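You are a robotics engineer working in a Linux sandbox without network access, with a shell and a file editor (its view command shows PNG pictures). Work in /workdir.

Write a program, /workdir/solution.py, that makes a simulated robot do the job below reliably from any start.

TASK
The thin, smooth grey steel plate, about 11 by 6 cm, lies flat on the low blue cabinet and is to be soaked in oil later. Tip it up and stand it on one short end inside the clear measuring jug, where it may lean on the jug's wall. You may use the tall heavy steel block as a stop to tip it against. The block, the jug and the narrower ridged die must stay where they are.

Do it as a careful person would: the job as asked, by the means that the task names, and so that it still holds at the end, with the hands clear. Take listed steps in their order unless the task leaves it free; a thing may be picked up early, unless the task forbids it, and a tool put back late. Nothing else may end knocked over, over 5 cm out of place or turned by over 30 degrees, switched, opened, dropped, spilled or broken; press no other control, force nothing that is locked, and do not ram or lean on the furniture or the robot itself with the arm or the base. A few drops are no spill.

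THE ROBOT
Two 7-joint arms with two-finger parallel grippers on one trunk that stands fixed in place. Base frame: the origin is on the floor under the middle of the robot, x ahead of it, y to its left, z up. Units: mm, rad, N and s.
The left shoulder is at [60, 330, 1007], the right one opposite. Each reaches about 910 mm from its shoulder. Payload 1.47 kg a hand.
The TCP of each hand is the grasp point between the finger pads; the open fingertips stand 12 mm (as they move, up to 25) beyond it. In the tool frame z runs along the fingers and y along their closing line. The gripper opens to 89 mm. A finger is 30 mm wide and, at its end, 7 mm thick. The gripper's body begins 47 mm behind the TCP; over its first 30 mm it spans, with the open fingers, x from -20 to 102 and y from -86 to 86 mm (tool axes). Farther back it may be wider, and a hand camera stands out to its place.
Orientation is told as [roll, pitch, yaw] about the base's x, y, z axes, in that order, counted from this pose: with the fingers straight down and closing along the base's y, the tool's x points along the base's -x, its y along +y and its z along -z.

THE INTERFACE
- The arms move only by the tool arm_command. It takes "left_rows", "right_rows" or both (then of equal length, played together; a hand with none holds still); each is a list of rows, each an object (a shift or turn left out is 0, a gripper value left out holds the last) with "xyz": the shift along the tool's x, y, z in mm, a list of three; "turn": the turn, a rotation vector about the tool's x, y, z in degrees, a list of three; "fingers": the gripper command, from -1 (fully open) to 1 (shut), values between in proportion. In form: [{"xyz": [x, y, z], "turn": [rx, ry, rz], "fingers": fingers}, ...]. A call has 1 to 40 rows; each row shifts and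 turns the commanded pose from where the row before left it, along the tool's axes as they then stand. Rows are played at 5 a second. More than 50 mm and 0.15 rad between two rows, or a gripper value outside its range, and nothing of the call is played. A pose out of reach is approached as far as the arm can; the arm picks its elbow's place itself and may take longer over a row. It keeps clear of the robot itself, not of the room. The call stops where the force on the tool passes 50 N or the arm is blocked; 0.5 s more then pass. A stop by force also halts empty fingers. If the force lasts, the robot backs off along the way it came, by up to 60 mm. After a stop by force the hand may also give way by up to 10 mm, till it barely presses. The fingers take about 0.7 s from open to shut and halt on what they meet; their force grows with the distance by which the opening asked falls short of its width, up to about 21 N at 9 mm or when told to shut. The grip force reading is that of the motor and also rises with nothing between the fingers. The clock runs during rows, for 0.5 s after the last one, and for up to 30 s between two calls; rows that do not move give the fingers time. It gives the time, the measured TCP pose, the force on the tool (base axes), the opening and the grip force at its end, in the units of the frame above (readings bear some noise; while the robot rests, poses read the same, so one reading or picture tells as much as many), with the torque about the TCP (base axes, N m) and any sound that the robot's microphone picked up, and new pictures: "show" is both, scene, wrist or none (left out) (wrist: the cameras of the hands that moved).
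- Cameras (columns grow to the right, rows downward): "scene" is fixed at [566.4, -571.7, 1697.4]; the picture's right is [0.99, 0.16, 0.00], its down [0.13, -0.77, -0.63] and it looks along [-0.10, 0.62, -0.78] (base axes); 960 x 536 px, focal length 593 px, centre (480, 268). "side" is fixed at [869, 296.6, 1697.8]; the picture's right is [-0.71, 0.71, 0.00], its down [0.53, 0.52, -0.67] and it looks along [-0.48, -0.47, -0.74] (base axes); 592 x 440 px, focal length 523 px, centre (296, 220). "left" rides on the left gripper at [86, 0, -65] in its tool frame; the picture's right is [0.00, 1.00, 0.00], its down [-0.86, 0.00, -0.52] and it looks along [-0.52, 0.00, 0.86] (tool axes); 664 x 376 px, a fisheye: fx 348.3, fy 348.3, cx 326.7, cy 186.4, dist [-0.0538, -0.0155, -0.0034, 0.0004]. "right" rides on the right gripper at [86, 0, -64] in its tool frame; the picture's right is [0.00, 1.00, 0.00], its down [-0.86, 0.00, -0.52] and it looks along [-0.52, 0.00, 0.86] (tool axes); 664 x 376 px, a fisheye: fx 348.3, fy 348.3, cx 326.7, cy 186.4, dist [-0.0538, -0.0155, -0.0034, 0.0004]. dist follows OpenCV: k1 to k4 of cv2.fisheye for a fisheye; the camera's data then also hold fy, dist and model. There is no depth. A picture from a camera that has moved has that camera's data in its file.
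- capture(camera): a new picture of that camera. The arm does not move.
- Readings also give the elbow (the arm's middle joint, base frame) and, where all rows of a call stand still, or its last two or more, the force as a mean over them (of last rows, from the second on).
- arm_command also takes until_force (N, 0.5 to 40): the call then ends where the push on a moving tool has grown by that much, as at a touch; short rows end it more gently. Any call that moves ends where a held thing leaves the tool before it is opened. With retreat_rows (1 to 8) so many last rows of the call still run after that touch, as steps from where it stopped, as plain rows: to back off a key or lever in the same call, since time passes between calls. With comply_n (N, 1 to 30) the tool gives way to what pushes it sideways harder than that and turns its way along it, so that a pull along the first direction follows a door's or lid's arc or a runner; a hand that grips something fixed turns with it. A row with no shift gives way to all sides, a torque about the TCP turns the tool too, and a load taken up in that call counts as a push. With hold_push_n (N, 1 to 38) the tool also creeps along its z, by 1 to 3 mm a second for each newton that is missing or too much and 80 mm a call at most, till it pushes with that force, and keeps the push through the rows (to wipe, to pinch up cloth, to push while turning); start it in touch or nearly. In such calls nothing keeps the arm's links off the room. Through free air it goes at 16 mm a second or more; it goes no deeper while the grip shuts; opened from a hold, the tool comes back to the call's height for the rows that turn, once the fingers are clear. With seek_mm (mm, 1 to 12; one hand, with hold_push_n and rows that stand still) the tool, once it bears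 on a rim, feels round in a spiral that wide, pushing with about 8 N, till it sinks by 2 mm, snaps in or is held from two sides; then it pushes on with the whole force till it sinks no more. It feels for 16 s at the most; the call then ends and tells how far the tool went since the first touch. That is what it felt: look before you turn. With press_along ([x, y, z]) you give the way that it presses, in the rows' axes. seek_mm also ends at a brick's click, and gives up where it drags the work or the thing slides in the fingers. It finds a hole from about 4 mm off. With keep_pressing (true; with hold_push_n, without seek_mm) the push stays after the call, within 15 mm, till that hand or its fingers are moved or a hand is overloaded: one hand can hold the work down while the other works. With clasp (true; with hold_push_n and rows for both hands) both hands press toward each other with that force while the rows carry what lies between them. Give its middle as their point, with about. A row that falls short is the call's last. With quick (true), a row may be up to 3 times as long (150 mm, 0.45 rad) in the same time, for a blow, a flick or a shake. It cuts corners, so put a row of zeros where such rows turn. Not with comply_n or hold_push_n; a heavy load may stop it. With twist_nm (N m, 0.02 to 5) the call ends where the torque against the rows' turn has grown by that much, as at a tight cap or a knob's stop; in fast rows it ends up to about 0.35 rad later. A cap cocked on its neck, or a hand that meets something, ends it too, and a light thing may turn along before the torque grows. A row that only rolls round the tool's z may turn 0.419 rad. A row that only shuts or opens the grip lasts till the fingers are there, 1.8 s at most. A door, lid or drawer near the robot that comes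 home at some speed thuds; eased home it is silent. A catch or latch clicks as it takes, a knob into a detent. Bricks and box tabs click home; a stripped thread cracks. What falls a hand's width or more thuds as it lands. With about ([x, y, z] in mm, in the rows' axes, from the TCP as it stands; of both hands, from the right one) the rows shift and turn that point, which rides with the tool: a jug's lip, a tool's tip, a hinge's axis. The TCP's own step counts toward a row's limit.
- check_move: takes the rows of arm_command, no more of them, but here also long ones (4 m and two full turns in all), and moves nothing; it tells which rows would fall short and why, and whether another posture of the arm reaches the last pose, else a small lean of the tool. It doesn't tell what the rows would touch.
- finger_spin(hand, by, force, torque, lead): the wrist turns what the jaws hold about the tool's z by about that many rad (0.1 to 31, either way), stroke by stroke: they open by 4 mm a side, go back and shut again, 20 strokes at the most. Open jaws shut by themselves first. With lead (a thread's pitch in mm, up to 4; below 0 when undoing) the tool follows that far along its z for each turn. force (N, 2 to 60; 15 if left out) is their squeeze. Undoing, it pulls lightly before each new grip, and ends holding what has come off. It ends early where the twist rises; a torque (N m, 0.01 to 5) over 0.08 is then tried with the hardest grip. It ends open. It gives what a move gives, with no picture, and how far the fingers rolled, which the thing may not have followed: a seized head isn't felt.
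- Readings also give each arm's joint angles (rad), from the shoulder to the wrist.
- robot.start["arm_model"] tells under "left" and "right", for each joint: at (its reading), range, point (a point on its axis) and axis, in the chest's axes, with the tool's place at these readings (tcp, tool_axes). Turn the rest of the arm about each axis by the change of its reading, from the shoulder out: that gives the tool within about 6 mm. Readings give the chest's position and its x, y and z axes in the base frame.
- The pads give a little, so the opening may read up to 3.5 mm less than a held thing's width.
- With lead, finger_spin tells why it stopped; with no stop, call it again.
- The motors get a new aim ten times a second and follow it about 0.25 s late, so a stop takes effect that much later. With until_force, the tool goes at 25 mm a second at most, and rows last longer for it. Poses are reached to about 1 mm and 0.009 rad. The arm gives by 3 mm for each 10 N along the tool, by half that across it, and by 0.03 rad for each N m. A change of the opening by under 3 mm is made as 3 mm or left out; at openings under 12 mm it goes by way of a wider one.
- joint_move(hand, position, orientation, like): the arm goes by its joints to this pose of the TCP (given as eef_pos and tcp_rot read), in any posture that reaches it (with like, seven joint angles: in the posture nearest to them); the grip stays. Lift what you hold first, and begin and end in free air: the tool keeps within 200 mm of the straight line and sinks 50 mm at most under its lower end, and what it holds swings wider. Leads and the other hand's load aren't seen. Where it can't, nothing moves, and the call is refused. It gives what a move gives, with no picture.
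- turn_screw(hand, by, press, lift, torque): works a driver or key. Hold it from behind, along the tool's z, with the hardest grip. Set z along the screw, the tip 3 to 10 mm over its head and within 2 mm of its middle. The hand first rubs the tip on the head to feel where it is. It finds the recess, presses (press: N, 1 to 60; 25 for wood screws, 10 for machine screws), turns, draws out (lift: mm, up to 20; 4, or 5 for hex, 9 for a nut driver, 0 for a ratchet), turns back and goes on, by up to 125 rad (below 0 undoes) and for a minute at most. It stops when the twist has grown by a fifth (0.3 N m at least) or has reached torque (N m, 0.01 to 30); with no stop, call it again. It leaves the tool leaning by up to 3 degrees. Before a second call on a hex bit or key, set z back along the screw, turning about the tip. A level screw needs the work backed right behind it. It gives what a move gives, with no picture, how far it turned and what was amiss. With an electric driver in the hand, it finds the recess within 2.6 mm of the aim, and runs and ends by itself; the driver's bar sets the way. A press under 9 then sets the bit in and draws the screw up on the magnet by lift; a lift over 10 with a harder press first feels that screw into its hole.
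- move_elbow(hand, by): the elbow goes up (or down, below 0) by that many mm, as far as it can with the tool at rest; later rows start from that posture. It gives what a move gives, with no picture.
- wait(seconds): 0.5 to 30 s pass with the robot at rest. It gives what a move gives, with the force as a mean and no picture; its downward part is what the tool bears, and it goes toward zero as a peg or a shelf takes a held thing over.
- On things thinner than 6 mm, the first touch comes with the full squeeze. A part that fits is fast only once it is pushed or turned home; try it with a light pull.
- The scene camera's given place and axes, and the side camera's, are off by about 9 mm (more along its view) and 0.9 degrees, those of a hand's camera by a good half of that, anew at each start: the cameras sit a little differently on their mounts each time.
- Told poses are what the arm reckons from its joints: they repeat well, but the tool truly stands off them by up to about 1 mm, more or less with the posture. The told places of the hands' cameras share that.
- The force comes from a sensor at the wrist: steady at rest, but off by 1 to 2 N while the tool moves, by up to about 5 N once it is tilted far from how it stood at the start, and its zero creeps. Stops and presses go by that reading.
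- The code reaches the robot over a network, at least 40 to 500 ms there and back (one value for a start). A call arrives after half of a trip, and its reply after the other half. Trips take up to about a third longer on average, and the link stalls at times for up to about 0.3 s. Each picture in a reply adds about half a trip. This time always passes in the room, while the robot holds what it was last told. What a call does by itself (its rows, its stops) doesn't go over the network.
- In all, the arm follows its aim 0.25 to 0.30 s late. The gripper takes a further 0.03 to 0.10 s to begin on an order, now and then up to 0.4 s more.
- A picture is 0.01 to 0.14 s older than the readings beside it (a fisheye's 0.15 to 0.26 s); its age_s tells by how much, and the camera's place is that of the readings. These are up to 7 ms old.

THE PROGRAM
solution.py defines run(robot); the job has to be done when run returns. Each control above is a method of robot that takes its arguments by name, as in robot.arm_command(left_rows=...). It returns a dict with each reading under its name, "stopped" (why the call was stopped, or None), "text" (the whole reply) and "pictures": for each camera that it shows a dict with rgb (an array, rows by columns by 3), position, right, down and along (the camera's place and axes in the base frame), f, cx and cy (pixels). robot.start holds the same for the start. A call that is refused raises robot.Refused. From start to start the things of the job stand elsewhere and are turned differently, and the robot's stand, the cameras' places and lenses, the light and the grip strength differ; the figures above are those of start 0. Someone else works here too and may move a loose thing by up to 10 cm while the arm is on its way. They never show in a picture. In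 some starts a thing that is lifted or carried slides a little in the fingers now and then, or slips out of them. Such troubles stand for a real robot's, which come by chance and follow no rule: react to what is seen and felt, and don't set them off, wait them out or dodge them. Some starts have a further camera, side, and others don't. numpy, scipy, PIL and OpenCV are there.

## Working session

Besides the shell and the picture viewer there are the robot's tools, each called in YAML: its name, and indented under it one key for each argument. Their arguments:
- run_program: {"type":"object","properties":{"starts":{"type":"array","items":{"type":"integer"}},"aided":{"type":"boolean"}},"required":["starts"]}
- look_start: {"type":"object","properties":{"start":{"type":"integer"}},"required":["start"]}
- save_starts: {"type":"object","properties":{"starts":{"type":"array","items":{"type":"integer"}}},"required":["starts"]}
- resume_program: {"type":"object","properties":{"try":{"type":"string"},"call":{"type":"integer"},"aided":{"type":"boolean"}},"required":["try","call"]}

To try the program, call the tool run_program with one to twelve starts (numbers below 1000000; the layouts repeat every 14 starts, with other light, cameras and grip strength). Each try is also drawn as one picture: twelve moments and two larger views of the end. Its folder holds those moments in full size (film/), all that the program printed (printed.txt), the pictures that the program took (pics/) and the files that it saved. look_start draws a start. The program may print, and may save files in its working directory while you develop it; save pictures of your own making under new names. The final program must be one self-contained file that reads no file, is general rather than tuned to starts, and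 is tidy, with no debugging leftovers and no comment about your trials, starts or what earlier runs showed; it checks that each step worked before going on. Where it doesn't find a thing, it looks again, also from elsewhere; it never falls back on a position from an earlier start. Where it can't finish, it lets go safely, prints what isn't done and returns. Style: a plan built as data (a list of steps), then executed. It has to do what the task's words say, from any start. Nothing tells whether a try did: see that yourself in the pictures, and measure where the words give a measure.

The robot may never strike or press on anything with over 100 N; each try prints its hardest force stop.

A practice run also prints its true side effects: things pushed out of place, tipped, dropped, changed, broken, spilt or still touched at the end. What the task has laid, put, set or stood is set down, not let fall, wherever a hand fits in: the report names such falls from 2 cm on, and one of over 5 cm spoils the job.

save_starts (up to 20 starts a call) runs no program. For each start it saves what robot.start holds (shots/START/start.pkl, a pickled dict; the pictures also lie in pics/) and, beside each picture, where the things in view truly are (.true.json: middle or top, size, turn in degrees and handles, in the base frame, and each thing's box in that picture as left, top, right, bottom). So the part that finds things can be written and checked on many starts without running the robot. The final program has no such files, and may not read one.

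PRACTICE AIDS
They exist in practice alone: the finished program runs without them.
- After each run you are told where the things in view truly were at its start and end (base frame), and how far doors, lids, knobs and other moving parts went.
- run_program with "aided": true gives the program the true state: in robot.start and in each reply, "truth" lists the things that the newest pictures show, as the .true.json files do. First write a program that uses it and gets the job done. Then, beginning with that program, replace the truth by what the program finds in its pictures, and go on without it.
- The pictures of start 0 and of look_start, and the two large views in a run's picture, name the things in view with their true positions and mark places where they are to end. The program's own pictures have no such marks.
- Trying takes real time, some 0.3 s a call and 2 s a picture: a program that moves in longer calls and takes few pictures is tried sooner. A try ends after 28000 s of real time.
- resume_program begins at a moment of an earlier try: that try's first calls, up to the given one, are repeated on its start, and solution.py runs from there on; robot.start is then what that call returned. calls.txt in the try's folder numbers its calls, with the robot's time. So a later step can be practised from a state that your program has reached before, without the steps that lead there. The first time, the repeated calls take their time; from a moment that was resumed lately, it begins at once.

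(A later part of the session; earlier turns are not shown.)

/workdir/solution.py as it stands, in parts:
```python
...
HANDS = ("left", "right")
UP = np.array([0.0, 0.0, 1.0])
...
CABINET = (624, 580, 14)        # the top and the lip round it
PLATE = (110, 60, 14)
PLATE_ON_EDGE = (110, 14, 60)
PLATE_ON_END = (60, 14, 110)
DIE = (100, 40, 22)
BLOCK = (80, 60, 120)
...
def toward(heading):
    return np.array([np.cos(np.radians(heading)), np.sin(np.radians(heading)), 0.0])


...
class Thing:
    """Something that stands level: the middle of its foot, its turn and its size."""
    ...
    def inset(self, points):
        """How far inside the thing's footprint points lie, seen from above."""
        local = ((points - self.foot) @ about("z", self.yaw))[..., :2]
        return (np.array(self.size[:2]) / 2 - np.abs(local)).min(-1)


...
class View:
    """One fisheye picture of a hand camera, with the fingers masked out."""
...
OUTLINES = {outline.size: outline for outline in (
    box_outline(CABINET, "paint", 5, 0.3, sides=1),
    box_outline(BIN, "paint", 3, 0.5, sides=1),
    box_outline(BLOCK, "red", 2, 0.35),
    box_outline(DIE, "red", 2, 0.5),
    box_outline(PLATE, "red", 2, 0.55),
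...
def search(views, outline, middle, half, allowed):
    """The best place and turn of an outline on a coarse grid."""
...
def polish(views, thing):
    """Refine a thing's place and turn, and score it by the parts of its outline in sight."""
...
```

View /workdir/dev/v.png

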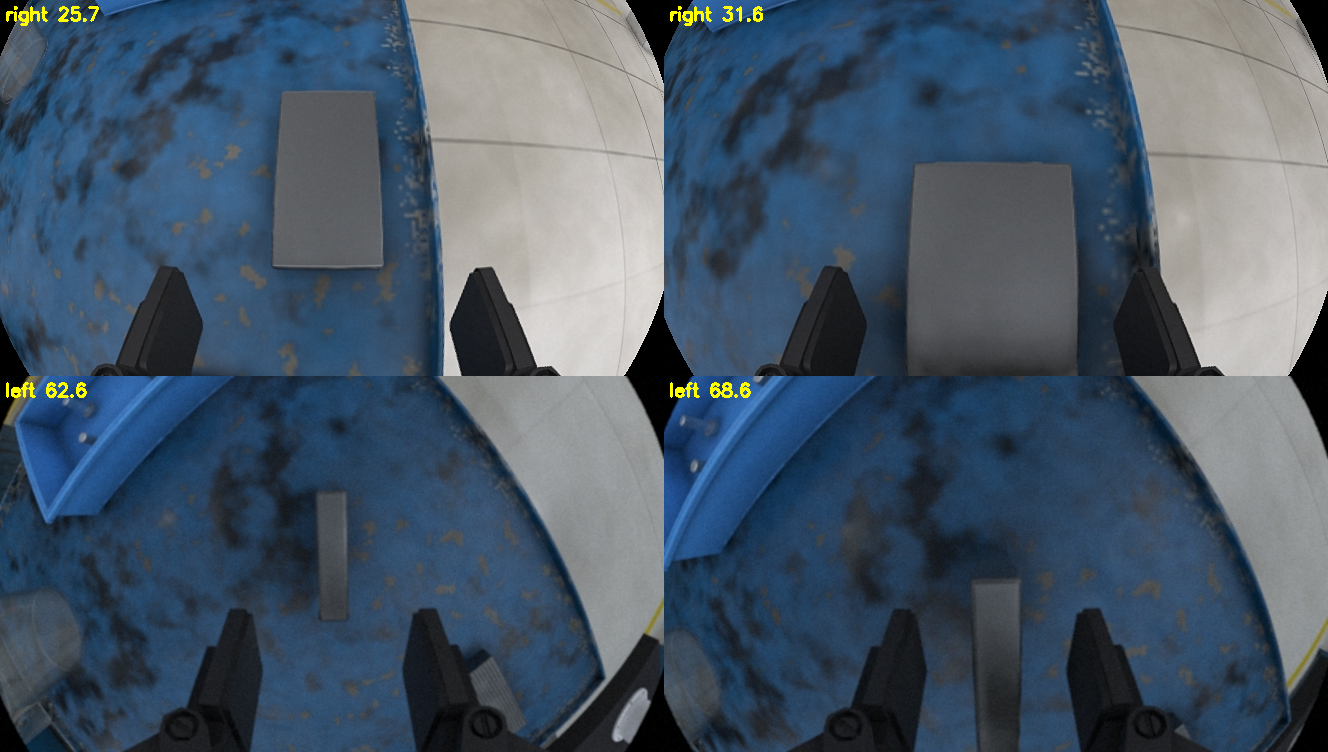

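```bash
cd /workdir && python3 - <<'E'
import pickle,cv2,numpy as np
L=pickle.load(open('/workdir/runs/007_start9/log.pkl','rb'))
for hs,o,r in L:
    if 24<r['time']<69:
        h=hs[0]; print(r['time'],h,r[h+'_eef_pos'],r[h+'_wrist_force'],r[h+'_moment'],r[h+'_opening'],r[h+'_grip_force'])
print(L[12][2]['text'])
E
ls runs/003*; grep -n "" runs/003*/printed.txt | tail -40 | cut -c1-260
```

```text
24.5 right [619.0, -151.2, 932.1] [-0.6, -0.1, -0.2] [0.04, -0.04, 0.02] 88.8 0.1
25.7 right [619.0, -151.3, 932.2] [-0.5, -0.1, -0.2] [0.04, -0.04, 0.03] 88.8 0.1
27.3 right [649.3, -152.4, 905.6] [-0.7, -0.3, -0.3] [0.05, -0.07, 0.04] 88.8 0.0
30.5 right [695.8, -151.2, 868.0] [-0.5, 0.1, 0.3] [0.03, 0.01, 0.01] 88.8 0.0
31.6 right [695.6, -151.3, 867.7] [-0.7, 0.0, -0.1] [0.03, -0.04, 0.01] 88.8 0.1
33.9 right [695.7, -151.7, 867.4] [-1.3, 0.0, 0.3] [0.05, -0.01, 0.08] 59.9 28.1
35.6 right [696.2, -151.6, 900.5] [-0.8, 0.1, -6.7] [0.06, 0.03, 0.01] 59.9 28.2
41.5 right [711.7, -80.9, 932.5] [-0.9, 0.7, -7.2] [-0.22, 0.07, -0.12] 59.9 27.7
44.4 right [713.4, -81.3, 901.4] [-0.9, 0.8, -5.4] [-0.21, -0.04, -0.12] 59.9 27.7
45.6 right [712.4, -81.2, 901.3] [-0.7, 0.9, -5.0] [-0.19, -0.04, -0.11] 59.9 28.1
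47.0 right [713.5, -80.6, 901.4] [-0.8, 0.8, -0.1] [-0.09, -0.04, -0.12] 88.8 0.0
48.7 right [672.6, -131.9, 978.7] [-0.8, 0.9, -0.3] [-0.09, -0.03, -0.13] 88.8 0.1
54.6 right [430.4, -339.6, 1230.2] [-0.3, 0.3, -0.3] [-0.04, -0.04, -0.02] 88.8 0.1
58.3 left [697.3, -42.8, 1014.9] [-1.2, -0.7, 0.0] [0.12, -0.21, 0.1] 50.7 0.1
59.5 left [697.2, -42.5, 1014.8] [-1.2, -0.9, -0.2] [0.13, -0.21, 0.09] 50.7 0.2
61.4 left [703.9, -38.8, 1015.6] [-1.1, -0.9, -0.2] [0.14, -0.19, 0.09] 50.7 0.0
62.6 left [703.8, -38.8, 1015.6] [-1.0, -0.9, -0.2] [0.14, -0.19, 0.1] 50.7 0.0
64.3 left [707.0, -41.4, 1005.9] [-1.0, -0.9, -0.1] [0.15, -0.18, 0.1] 50.7 0.1
67.4 left [726.6, -57.4, 951.9] [-1.0, -0.8, 0.2] [0.15, -0.17, 0.11] 50.7 0.1
68.6 left [726.3, -57.2, 952.0] [-1.1, -0.8, -0.1] [0.13, -0.2, 0.1] 50.7 0.1
time: 31.6
left_eef_pos: [430.2, 340.1, 1231.1]
left_tcp_rot: [-0.007, 0.347, 2.958]
left_wrist_force: [-0.4, -0.9, 0.2]
left_mean force: [-0.45, -0.95, 0.1]
left_moment: [0.16, -0.08, 0.07]
left_opening: 88.8
left_grip_force: 0.0
left_joint angles: [0.712, -0.625, -0.449, 1.862, -0.302, 1.501, 0.079]
left_elbow: [-26.0, 434.0, 1272.1]
right_eef_pos: [695.6, -151.3, 867.7]
right_tcp_rot: [0.0, 0.874, 3.14]
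right_wrist_force: [-0.7, 0.0, -0.1]
right_mean force: [-0.77, -0.04, -0.14]
right_moment: [0.03, -0.04, 0.01]
right_opening: 88.8
right_grip_force: 0.1
right_joint angles: [0.665, 0.567, -0.513, 1.787, -2.0, -0.005, 2.346]
right_elbow: [230.1, -229.1, 1230.1]
right joints allow a turn about the tool's z of: [0.873, -6.283]
chest position: [0.0, -0.2, 1007.0]
chest axes: [[1.0, 0.0, 0.0], [0.0, 1.0, 0.0], [0.0, 0.0, 1.0]]
calls.txt
film
film.png
log.pkl
pics
printed.txt
solution.py
1:jm right t 4.1 pos [520.1, -160.5, 1060.1] rot [0.0, 0.002, 3.138] F [0.1, 0.1, -0.5] M [-0.02, 0.01, 0.01] open 88.8 0.1 q [0.656, 0.037, -0.309, 1.733, 0.012, 1.372, 0.347] 
2:left look t 7.5 pos [403.0, 182.4, 1296.4] rot [-0.138, -0.393, -1.457] F [-1.4, -0.2, -0.5] M [-0.01, -0.18, 0.04] open 88.8 0.0 q [3.058, -1.213, -0.035, 1.121, -1.457, 2.716, -3.06] 
3:turn t 11.1 pos [520.0, -159.7, 1060.1] rot [-0.007, -0.002, -1.567] F [0.1, 0.0, -0.1] M [-0.01, 0.03, 0.0] open 88.8 0.0 q [0.599, 0.045, -0.251, 1.721, 0.012, 1.384, -1.23] 
4:grip t 13.0 pos [520.1, -159.7, 1060.1] rot [-0.007, -0.002, -1.569] F [0.2, 0.2, -0.1] M [-0.03, 0.03, 0.0] open 13.7 0.0 q [0.599, 0.045, -0.251, 1.721, 0.012, 1.384, -1.227] 
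5:grip t 14.6 pos [520.0, -159.7, 1060.1] rot [-0.007, -0.002, -1.569] F [0.2, 0.2, -0.2] M [-0.03, 0.03, 0.0] open 59.6 0.1 q [0.599, 0.045, -0.251, 1.721, 0.012, 1.384, -1.227] 
6:grip t 16.4 pos [520.1, -159.7, 1060.1] rot [-0.007, -0.002, -1.569] F [0.2, 0.2, -0.1] M [-0.03, 0.03, 0.0] open 88.4 0.1 q [0.599, 0.045, -0.251, 1.721, 0.012, 1.384, -1.227] 
7:left back t 17.3 pos [403.0, 182.9, 1296.7] rot [-0.136, -0.391, -1.456] F [-1.1, -0.2, -0.7] M [-0.03, -0.15, 0.05] open 88.8 0.1 q [3.056, -1.211, -0.035, 1.119, -1.457, 2.716, -3.06] 
8:jm left t 21.8 pos [450.3, 299.9, 1249.7] rot [0.002, 0.174, -3.138] F [-0.2, -0.4, 0.2] M [0.08, -0.05, 0.02] open 88.8 0.1 q [0.44, -0.291, -0.26, 1.545, -0.105, 1.705, 0.166] 
9:pre t 25.3 pos [627.3, -152.0, 940.2] rot [-0.007, 0.792, 3.138] F [-0.4, -0.6, 0.2] M [0.08, 0.0, 0.06] open 88.4 0.0 q [0.719, 0.176, -0.49, 2.176, -1.237, 0.11, 1.464] 
10:down t 27.4 pos [696.0, -152.3, 867.9] rot [0.0, 0.782, -3.14] F [-0.7, -0.2, 0.0] M [0.05, -0.03, 0.02] open 88.4 0.0 q [0.686, 0.553, -0.559, 1.92, -1.187, -0.07, 1.522] 
11:grip t 29.3 pos [695.3, -151.9, 867.1] rot [0.0, 0.782, -3.14] F [-2.3, 0.9, 0.7] M [-0.11, 0.07, -0.06] open 59.9 28.2 q [0.688, 0.553, -0.56, 1.922, -1.189, -0.07, 1.524] 
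12:spin t 35.6 pos [637.2, -72.3, 928.3] rot [-0.007, -0.782, 0.874] F [-1.1, 0.6, -7.5] M [-0.17, 0.03, -0.15] open 59.9 28.1 q [-0.396, 0.408, 0.867, 2.086, 0.656, 0.112, 1.958] 
13:set t 38.2 pos [636.6, -72.4, 900.7] rot [-0.007, -0.782, 0.876] F [-1.0, 0.5, -6.0] M [-0.15, 0.02, -0.17] open 59.9 28.1 q [-0.396, 0.487, 0.883, 2.096, 0.668, 0.037, 1.901] stopped in row 9 (right hand): the force on the tool changed by as much as was as
14:grip t 39.5 pos [637.6, -71.8, 900.9] rot [-0.007, -0.782, 0.876] F [-1.1, 0.7, -0.1] M [-0.08, -0.04, -0.15] open 88.8 0.0 q [-0.389, 0.487, 0.876, 2.093, 0.665, 0.04, 1.904] 
15:back t 43.4 pos [399.2, -331.0, 1149.0] rot [-0.009, -0.782, 0.874] F [-1.0, 0.9, -0.2] M [-0.09, -0.04, -0.14] open 88.8 0.1 q [-0.888, -0.766, 0.225, 2.339, 0.937, 1.574, 1.539] 
16:{'name': 'steel plate', 'centre': [650.0, -57.0, 895.0], 'size': [110.0, 60.0, 14.0], 'yaw': 50.0, 'tilt': 90, 'foot_top_z': [840.0, 950.0]}
17:look jug t 46.4 pos [701.8, 232.4, 1148.2] rot [-0.002, 0.607, 3.016] F [-0.8, -1.4, 0.3] M [0.21, -0.12, 0.16] open 88.8 0.1 q [0.408, 0.154, -0.278, 1.592, 0.04, 0.796, 0.002] 
18:look jug t 48.0 pos [791.2, 232.0, 1095.8] rot [0.002, 0.611, 3.021] F [-0.4, -1.7, -0.3] M [0.24, -0.12, 0.19] open 88.8 0.0 q [0.311, 0.494, -0.246, 1.274, 0.159, 0.777, -0.07] 
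19:pre t 50.4 pos [633.0, -41.5, 1139.6] rot [-0.003, 0.44, 2.446] F [-0.2, -0.2, -0.3] M [0.07, -0.09, 0.05] open 88.8 0.2 q [0.574, 0.421, -0.023, 1.148, 0.073, 1.138, -0.157] 
20:pre t 52.8 pos [645.3, -54.7, 1011.9] rot [0.002, 0.436, 2.444] F [-1.0, -0.9, -0.1] M [0.13, -0.18, 0.09] open 48.8 0.1 q [0.623, 0.469, -0.072, 1.438, 0.122, 0.805, -0.197] 
21:down t 54.4 pos [646.1, -52.8, 953.6] rot [0.0, 0.436, 2.445] F [-1.0, -1.1, -0.2] M [0.16, -0.19, 0.11] open 48.8 0.1 q [0.613, 0.51, -0.058, 1.548, 0.134, 0.654, -0.216] 
22:grip t 55.8 pos [645.9, -52.6, 953.5] rot [0.0, 0.436, 2.444] F [-0.8, -0.8, -0.2] M [0.15, -0.2, 0.09] open 14.1 28.0 q [0.613, 0.508, -0.058, 1.548, 0.136, 0.656, -0.218] 
23:lift t 57.2 pos [644.8, -53.3, 972.0] rot [0.001, 0.433, 2.445] F [-1.2, -0.5, -7.2] M [0.1, -0.16, 0.08] open 14.1 27.8 q [0.614, 0.492, -0.059, 1.52, 0.127, 0.703, -0.208] 
24:{'name': 'steel plate', 'centre': [648.0, -58.0, 913.0], 'size': [110.0, 60.0, 14.0], 'yaw': -97.0, 'tilt': 90, 'foot_top_z': [858.0, 969.0]}
25:carry t 63.2 pos [826.9, 235.9, 1116.3] rot [0.0, 0.613, 3.014] F [-0.7, -1.1, -7.6] M [0.18, -0.08, 0.15] open 14.1 27.7 q [0.239, 0.688, -0.225, 0.902, 0.188, 0.953, -0.08] 
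26:{'name': 'steel plate', 'centre': [843.0, 233.0, 1059.0], 'size': [110.0, 60.0, 14.0], 'yaw': 174.0, 'tilt': 90, 'foot_top_z': [1000.0, 1119.0]}
27:in t 67.3 pos [845.6, 233.5, 981.7] rot [0.0, 0.434, 3.02] F [-0.5, -1.1, -6.6] M [0.17, -0.03, 0.11] open 14.1 27.6 q [0.199, 0.962, -0.195, 0.723, 0.187, 1.033, -0.061] 
28:{'name': 'steel plate', 'centre': [850.0, 232.0, 917.0], 'size': [110.0, 60.0, 14.0], 'yaw': -37.0, 'tilt': 90, 'foot_top_z': [862.0, 972.0]}
29:set t 70.1 pos [845.8, 233.5, 963.7] rot [0.004, 0.44, 3.019] F [-1.1, -0.9, -4.1] M [0.17, -0.11, 0.1] open 14.1 27.8 q [0.206, 0.942, -0.192, 0.81, 0.19, 0.96, -0.07] stopped in row 10 (left hand): the force on the tool changed by as much as was asked; th
30:{'name': 'steel plate', 'centre': [851.0, 232.0, 899.0], 'size': [110.0, 60.0, 14.0], 'yaw': -50.0, 'tilt': 90, 'foot_top_z': [844.0, 954.0]}
31:wait t 72.0 pos [845.5, 233.1, 963.7] rot [0.002, 0.441, 3.019] F [-0.5, -0.5, -5.2] M [0.21, -0.14, 0.11] open 14.1 27.8 q [0.208, 0.939, -0.194, 0.819, 0.188, 0.956, -0.068] 
32:grip t 73.1 pos [845.7, 233.2, 964.7] rot [0.002, 0.441, 3.019] F [-0.6, -1.1, 0.2] M [0.17, -0.12, 0.11] open 30.7 0.0 q [0.208, 0.939, -0.192, 0.815, 0.188, 0.956, -0.068] 
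33:{'name': 'steel plate', 'centre': [851.0, 232.0, 899.0], 'size': [110.0, 60.0, 14.0], 'yaw': 139.0, 'tilt': 90, 'foot_top_z': [844.0, 954.0]}
34:back t 76.2 pos [773.3, 237.8, 1094.5] rot [-0.004, 0.609, 3.018] F [-0.8, -1.4, 0.4] M [0.22, -0.12, 0.17] open 30.7 0.1 q [0.305, 0.417, -0.227, 1.388, 0.129, 0.74, -0.065] 
35:{'name': 'steel plate', 'centre': [851.0, 232.0, 899.0], 'size': [110.0, 60.0, 14.0], 'yaw': 139.0, 'tilt': 90, 'foot_top_z': [844.0, 954.0]}
```

```bash
cd /workdir && cat > dev/t8.py <<'E'
import pickle,sys
exec(open('/workdir/solution.py').read())
DEBUG=False
L=pickle.load(open('/workdir/runs/007_start9/log.pkl','rb'))
M={'left':np.array([-2.1,-.6,5.3,-.3,-.2,.1]),'right':np.array([1.5,-3.8,4.7,-.3,-.2,-.2])}
for hs,o,r in L:
    if o.get('show')=='wrist' and r['time']<100:
        for h in hs:
            T={t['name']:t for t in r['truth']}['steel plate']
            size=PLATE if T['tilt']<10 else PLATE_ON_END
            th=Thing(np.array([*T['centre'][:2],840.9]),T['yaw']+(0 if size==PLATE else 90),size)
            out=[]
            for k in range(4):
                v=View(r,h,M[h])
                v.red=[v.red,-v.blue,v.red-v.blue,0.5*v.red-v.blue][k]
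                p=polish([v],th); out.append('%.2f %s'%(p.score,(p.foot-th.foot)[:2].round(1)))
            print(r['time'],h,size,*out,sep=' | ')
E
python3 dev/t8.py
```

```text
5.2 | left | (110, 60, 14) | 0.87 [1. 1.] | 0.75 [1.1 2.6] | 0.93 [1.  1.4] | 0.89 [1.  1.8]
5.2 | right | (110, 60, 14) | 0.94 [1. 0.] | 0.93 [1. 0.] | 0.98 [1. 0.] | 0.97 [1.  0.1]
9.7 | left | (110, 60, 14) | 0.91 [ 1.7 -1.5] | 0.69 [1.7 0. ] | 0.94 [ 1.8 -1.2] | 0.89 [ 1.8 -1. ]
9.7 | right | (110, 60, 14) | 0.93 [1.  0.3] | 0.83 [1.4 0.5] | 0.96 [1.7 0.7] | 0.93 [1.7 0.7]
13.1 | left | (110, 60, 14) | 0.00 [-0.3  0.8] | 0.00 [0.1 1.3] | 0.00 [0.1 3.6] | 0.00 [0.4 3.9]
13.1 | right | (110, 60, 14) | 0.95 [0.2 0.4] | 0.91 [0.1 0.7] | 0.98 [0.2 0.4] | 0.96 [0.2 0.5]
25.7 | right | (110, 60, 14) | 0.96 [ 1. -1.] | 0.95 [ 1.  -0.7] | 0.99 [ 1.  -0.7] | 0.98 [ 1.  -0.7]
31.6 | right | (110, 60, 14) | 0.97 [ 0.9 -0.8] | 0.95 [ 1.  -1.3] | 0.99 [ 1.  -0.9] | 0.98 [ 1. -1.]
59.5 | left | (60, 14, 110) | 0.78 [2.4 0. ] | 0.91 [2.1 0.1] | 0.94 [2.2 0.1] | 0.93 [2.2 0. ]
62.6 | left | (60, 14, 110) | 0.74 [ 2.6 -0.2] | 0.91 [2.5 0.4] | 0.92 [2.4 0.2] | 0.92 [2.4 0.3]
68.6 | left | (60, 14, 110) | 0.36 [ 2.2 -1. ] | 0.84 [ 3.4 -0.5] | 0.90 [ 3.3 -1.2] | 0.90 [ 3.3 -1.2]
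77.3 | left | (60, 14, 110) | 0.81 [-1.6  1.2] | 0.76 [-1.5  2.4] | 0.89 [-1.4  1.7] | 0.87 [-1.4  1.9]
77.3 | right | (60, 14, 110) | 0.88 [ 0.7 -0.1] | 0.76 [ 0.5 -0.7] | 0.94 [ 0.6 -0.3] | 0.91 [ 0.5 -0.4]
81.8 | left | (60, 14, 110) | 0.87 [1.5 1.1] | 0.77 [1.5 2.4] | 0.94 [1.4 1.5] | 0.92 [1.5 1.8]
81.8 | right | (60, 14, 110) | 0.85 [ 0.8 -0.8] | 0.85 [ 1.1 -0.6] | 0.93 [ 0.6 -0.7] | 0.92 [ 0.7 -0.7]
85.2 | left | (60, 14, 110) | 0.00 [0. 0.] | 0.00 [0. 0.] | 0.00 [0. 0.] | 0.00 [0. 0.]
85.2 | right | (60, 14, 110) | 0.00 [0. 0.] | 0.00 [0. 0.] | 0.00 [0. 0.] | 0.00 [0. 0.]
94.4 | left | (60, 14, 110) | 0.51 [2.6 0. ] | 0.90 [2.5 0.5] | 0.91 [2.5 0.1] | 0.91 [2.5 0.3]
```

```bash
cd /workdir && cat > dev/t9.py <<'E'
import pickle,sys,glob,time
exec(open('/workdir/solution.py').read())
DEBUG=False
C=pickle.load(open('/workdir/dev/calib.pkl','rb'))
print(list(C.items())[0])
for d in sorted(glob.glob('/workdir/runs/006_start*')):
    L=dict(pickle.load(open(d+'/log.pkl','rb')))
    print(d,list(L))
    break
E
python3 dev/t9.py; ls runs
```

```text
('runs/006_start10', ({'left': array([ 3.25838966e+00,  1.09264629e-01,  1.34968100e-01, -8.11600096e-04,
        1.42829997e-01, -3.41603605e-01]), 'right': array([ 1.17241039e+00,  3.06908586e+00, -8.34412939e+00,  3.00928062e-03,
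        2.42449092e-01, -3.51074653e-01])}, np.float64(840.6650877140974)))
/workdir/runs/006_start10 ['start', 'A', 'B', 'D', 'Cplate', 'Cjug']
002_start9
003_start9
004_start0
004_start1
004_start2
004_start3
004_start4
004_start5
004_start6
005_start10
005_start11
005_start12
005_start13
005_start23
005_start7
005_start8
006_start10
006_start14
006_start15
006_start16
006_start17
006_start18
006_start19
006_start21
006_start22
006_start6
007_start9
```

```bash
cd /workdir && cat > dev/t9.py <<'E'
import pickle,sys,glob,time
exec(open('/workdir/solution.py').read())
DEBUG=False
C=pickle.load(open('/workdir/dev/calib.pkl','rb'))
for d in sorted(glob.glob('/workdir/runs/006_start*')):
    L=dict(pickle.load(open(d+'/log.pkl','rb')))
    M,hgt=C[d[9:]]
    T={o['name']:o for r in L.values() for o in r['truth']}
    f=lambda n,s,off=0:Thing(np.array([*T[n]['centre'][:2],hgt])-off*toward(T[n]['yaw']),T[n]['yaw'],s)
    th=dict(plate=f('steel plate',PLATE),block=f('steel block',BLOCK),die=f('rolling die',DIE))
    cab=Thing(th['block'].foot+[205,-145,0],0,CABINET)
    for a,b in ((1,0),(0.6,0.6),(0.7,0.4)):
        views=[View(L[t],h,M[h]) for t in ('start','A','B','D') for h in HANDS if h in L[t]['pictures']]
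        for v in views: v.red=a*v.red-b*v.blue
        out=[]
        for n,t in th.items():
            p=polish(views,t); out.append('%s %.2f %.1f'%(n,p.score,np.linalg.norm((p.foot-t.foot)[:2])))
        for size in (PLATE_ON_EDGE,PLATE_ON_END):
            top,yaw=search(views,OUTLINES[size],cab.foot+UP*size[2],330,lambda p:cab.inset(p)>0)
            p=polish(views,Thing(top-UP*size[2],yaw,size)); out.append('false %.2f'%p.score)
        top,yaw=search(views,OUTLINES[PLATE],cab.foot+UP*14,330,lambda p:(cab.inset(p)>0)&(np.linalg.norm((p-th['plate'].foot)[...,:2],axis=-1)>60))
        p=polish(views,Thing(top-UP*14,yaw,PLATE)); out.append('falseflat %.2f'%p.score)
        print(d[-8:],a,b,*out,sep=' | ')
E
time python3 dev/t9.py
```

```text
_start10 | 1 | 0 | plate 0.92 1.2 | block 0.69 0.7 | die 0.92 1.7 | false 0.13 | false 0.29 | falseflat 0.18
_start10 | 0.6 | 0.6 | plate 0.90 1.1 | block 0.69 0.7 | die 0.91 1.6 | false 0.22 | false 0.25 | falseflat 0.21
_start10 | 0.7 | 0.4 | plate 0.91 1.1 | block 0.69 0.7 | die 0.91 1.6 | false 0.20 | false 0.23 | falseflat 0.18
_start14 | 1 | 0 | plate 0.94 1.8 | block 0.55 1.5 | die 0.89 1.5 | false 0.22 | false 0.52 | falseflat 0.22
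_start14 | 0.6 | 0.6 | plate 0.94 1.7 | block 0.57 1.5 | die 0.89 1.5 | false 0.23 | false 0.69 | falseflat 0.25
_start14 | 0.7 | 0.4 | plate 0.94 1.7 | block 0.56 1.5 | die 0.89 1.5 | false 0.22 | false 0.63 | falseflat 0.24
_start15 | 1 | 0 | plate 0.92 1.9 | block 0.68 2.8 | die 0.91 1.3 | false 0.19 | false 0.44 | falseflat 0.20
_start15 | 0.6 | 0.6 | plate 0.93 1.9 | block 0.69 3.0 | die 0.92 1.1 | false 0.24 | false 0.58 | falseflat 0.21
_start15 | 0.7 | 0.4 | plate 0.93 1.9 | block 0.69 3.0 | die 0.92 1.2 | false 0.22 | false 0.54 | falseflat 0.20
_start16 | 1 | 0 | plate 0.92 0.7 | block 0.57 0.0 | die 0.87 1.2 | false 0.21 | false 0.46 | falseflat 0.22
_start16 | 0.6 | 0.6 | plate 0.93 0.7 | block 0.59 0.4 | die 0.88 1.1 | false 0.23 | false 0.53 | falseflat 0.18
_start16 | 0.7 | 0.4 | plate 0.93 0.8 | block 0.59 0.0 | die 0.88 1.1 | false 0.20 | false 0.50 | falseflat 0.18
_start17 | 1 | 0 | plate 0.94 1.7 | block 0.48 2.2 | die 0.93 0.8 | false 0.18 | false 0.33 | falseflat 0.18
_start17 | 0.6 | 0.6 | plate 0.93 1.7 | block 0.51 1.9 | die 0.92 0.9 | false 0.23 | false 0.42 | falseflat 0.20
_start17 | 0.7 | 0.4 | plate 0.93 1.7 | block 0.50 2.0 | die 0.92 0.9 | false 0.21 | false 0.39 | falseflat 0.19
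_start18 | 1 | 0 | plate 0.91 1.3 | block 0.67 0.7 | die 0.91 0.9 | false 0.31 | false 0.48 | falseflat 0.21
_start18 | 0.6 | 0.6 | plate 0.93 1.4 | block 0.68 0.0 | die 0.91 1.1 | false 0.32 | false 0.52 | falseflat 0.23
_start18 | 0.7 | 0.4 | plate 0.92 1.3 | block 0.68 0.0 | die 0.90 1.1 | false 0.29 | false 0.48 | falseflat 0.20
_start19 | 1 | 0 | plate 0.91 1.8 | block 0.54 1.5 | die 0.85 1.3 | false 0.26 | false 0.51 | falseflat 0.18
_start19 | 0.6 | 0.6 | plate 0.91 2.0 | block 0.56 1.5 | die 0.87 1.4 | false 0.24 | false 0.59 | falseflat 0.20
_start19 | 0.7 | 0.4 | plate 0.90 1.9 | block 0.56 1.5 | die 0.86 1.4 | false 0.23 | false 0.59 | falseflat 0.18
_start21 | 1 | 0 | plate 0.93 0.5 | block 0.50 0.7 | die 0.91 1.4 | false 0.20 | false 0.33 | falseflat 0.16
_start21 | 0.6 | 0.6 | plate 0.93 0.3 | block 0.52 0.9 | die 0.90 1.3 | false 0.23 | false 0.44 | falseflat 0.20
_start21 | 0.7 | 0.4 | plate 0.93 0.3 | block 0.52 0.8 | die 0.90 1.3 | false 0.20 | false 0.41 | falseflat 0.17
_start22 | 1 | 0 | plate 0.91 0.8 | block 0.51 1.6 | die 0.90 0.3 | false 0.22 | false 0.44 | falseflat 0.23
_start22 | 0.6 | 0.6 | plate 0.91 0.9 | block 0.54 1.5 | die 0.89 0.5 | false 0.25 | false 0.53 | falseflat 0.22
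_start22 | 0.7 | 0.4 | plate 0.91 0.8 | block 0.53 1.6 | die 0.89 0.4 | false 0.23 | false 0.49 | falseflat 0.18
6_start6 | 1 | 0 | plate 0.90 2.3 | block 0.61 1.1 | die 0.92 1.4 | false 0.23 | false 0.48 | falseflat 0.22
6_start6 | 0.6 | 0.6 | plate 0.92 2.1 | block 0.63 1.2 | die 0.91 1.4 | false 0.24 | false 0.66 | falseflat 0.23
6_start6 | 0.7 | 0.4 | plate 0.92 2.1 | block 0.63 1.3 | die 0.91 1.4 | false 0.24 | false 0.62 | falseflat 0.21
real	0m27.086s
user	0m27.643s
sys	0m0.363s
```

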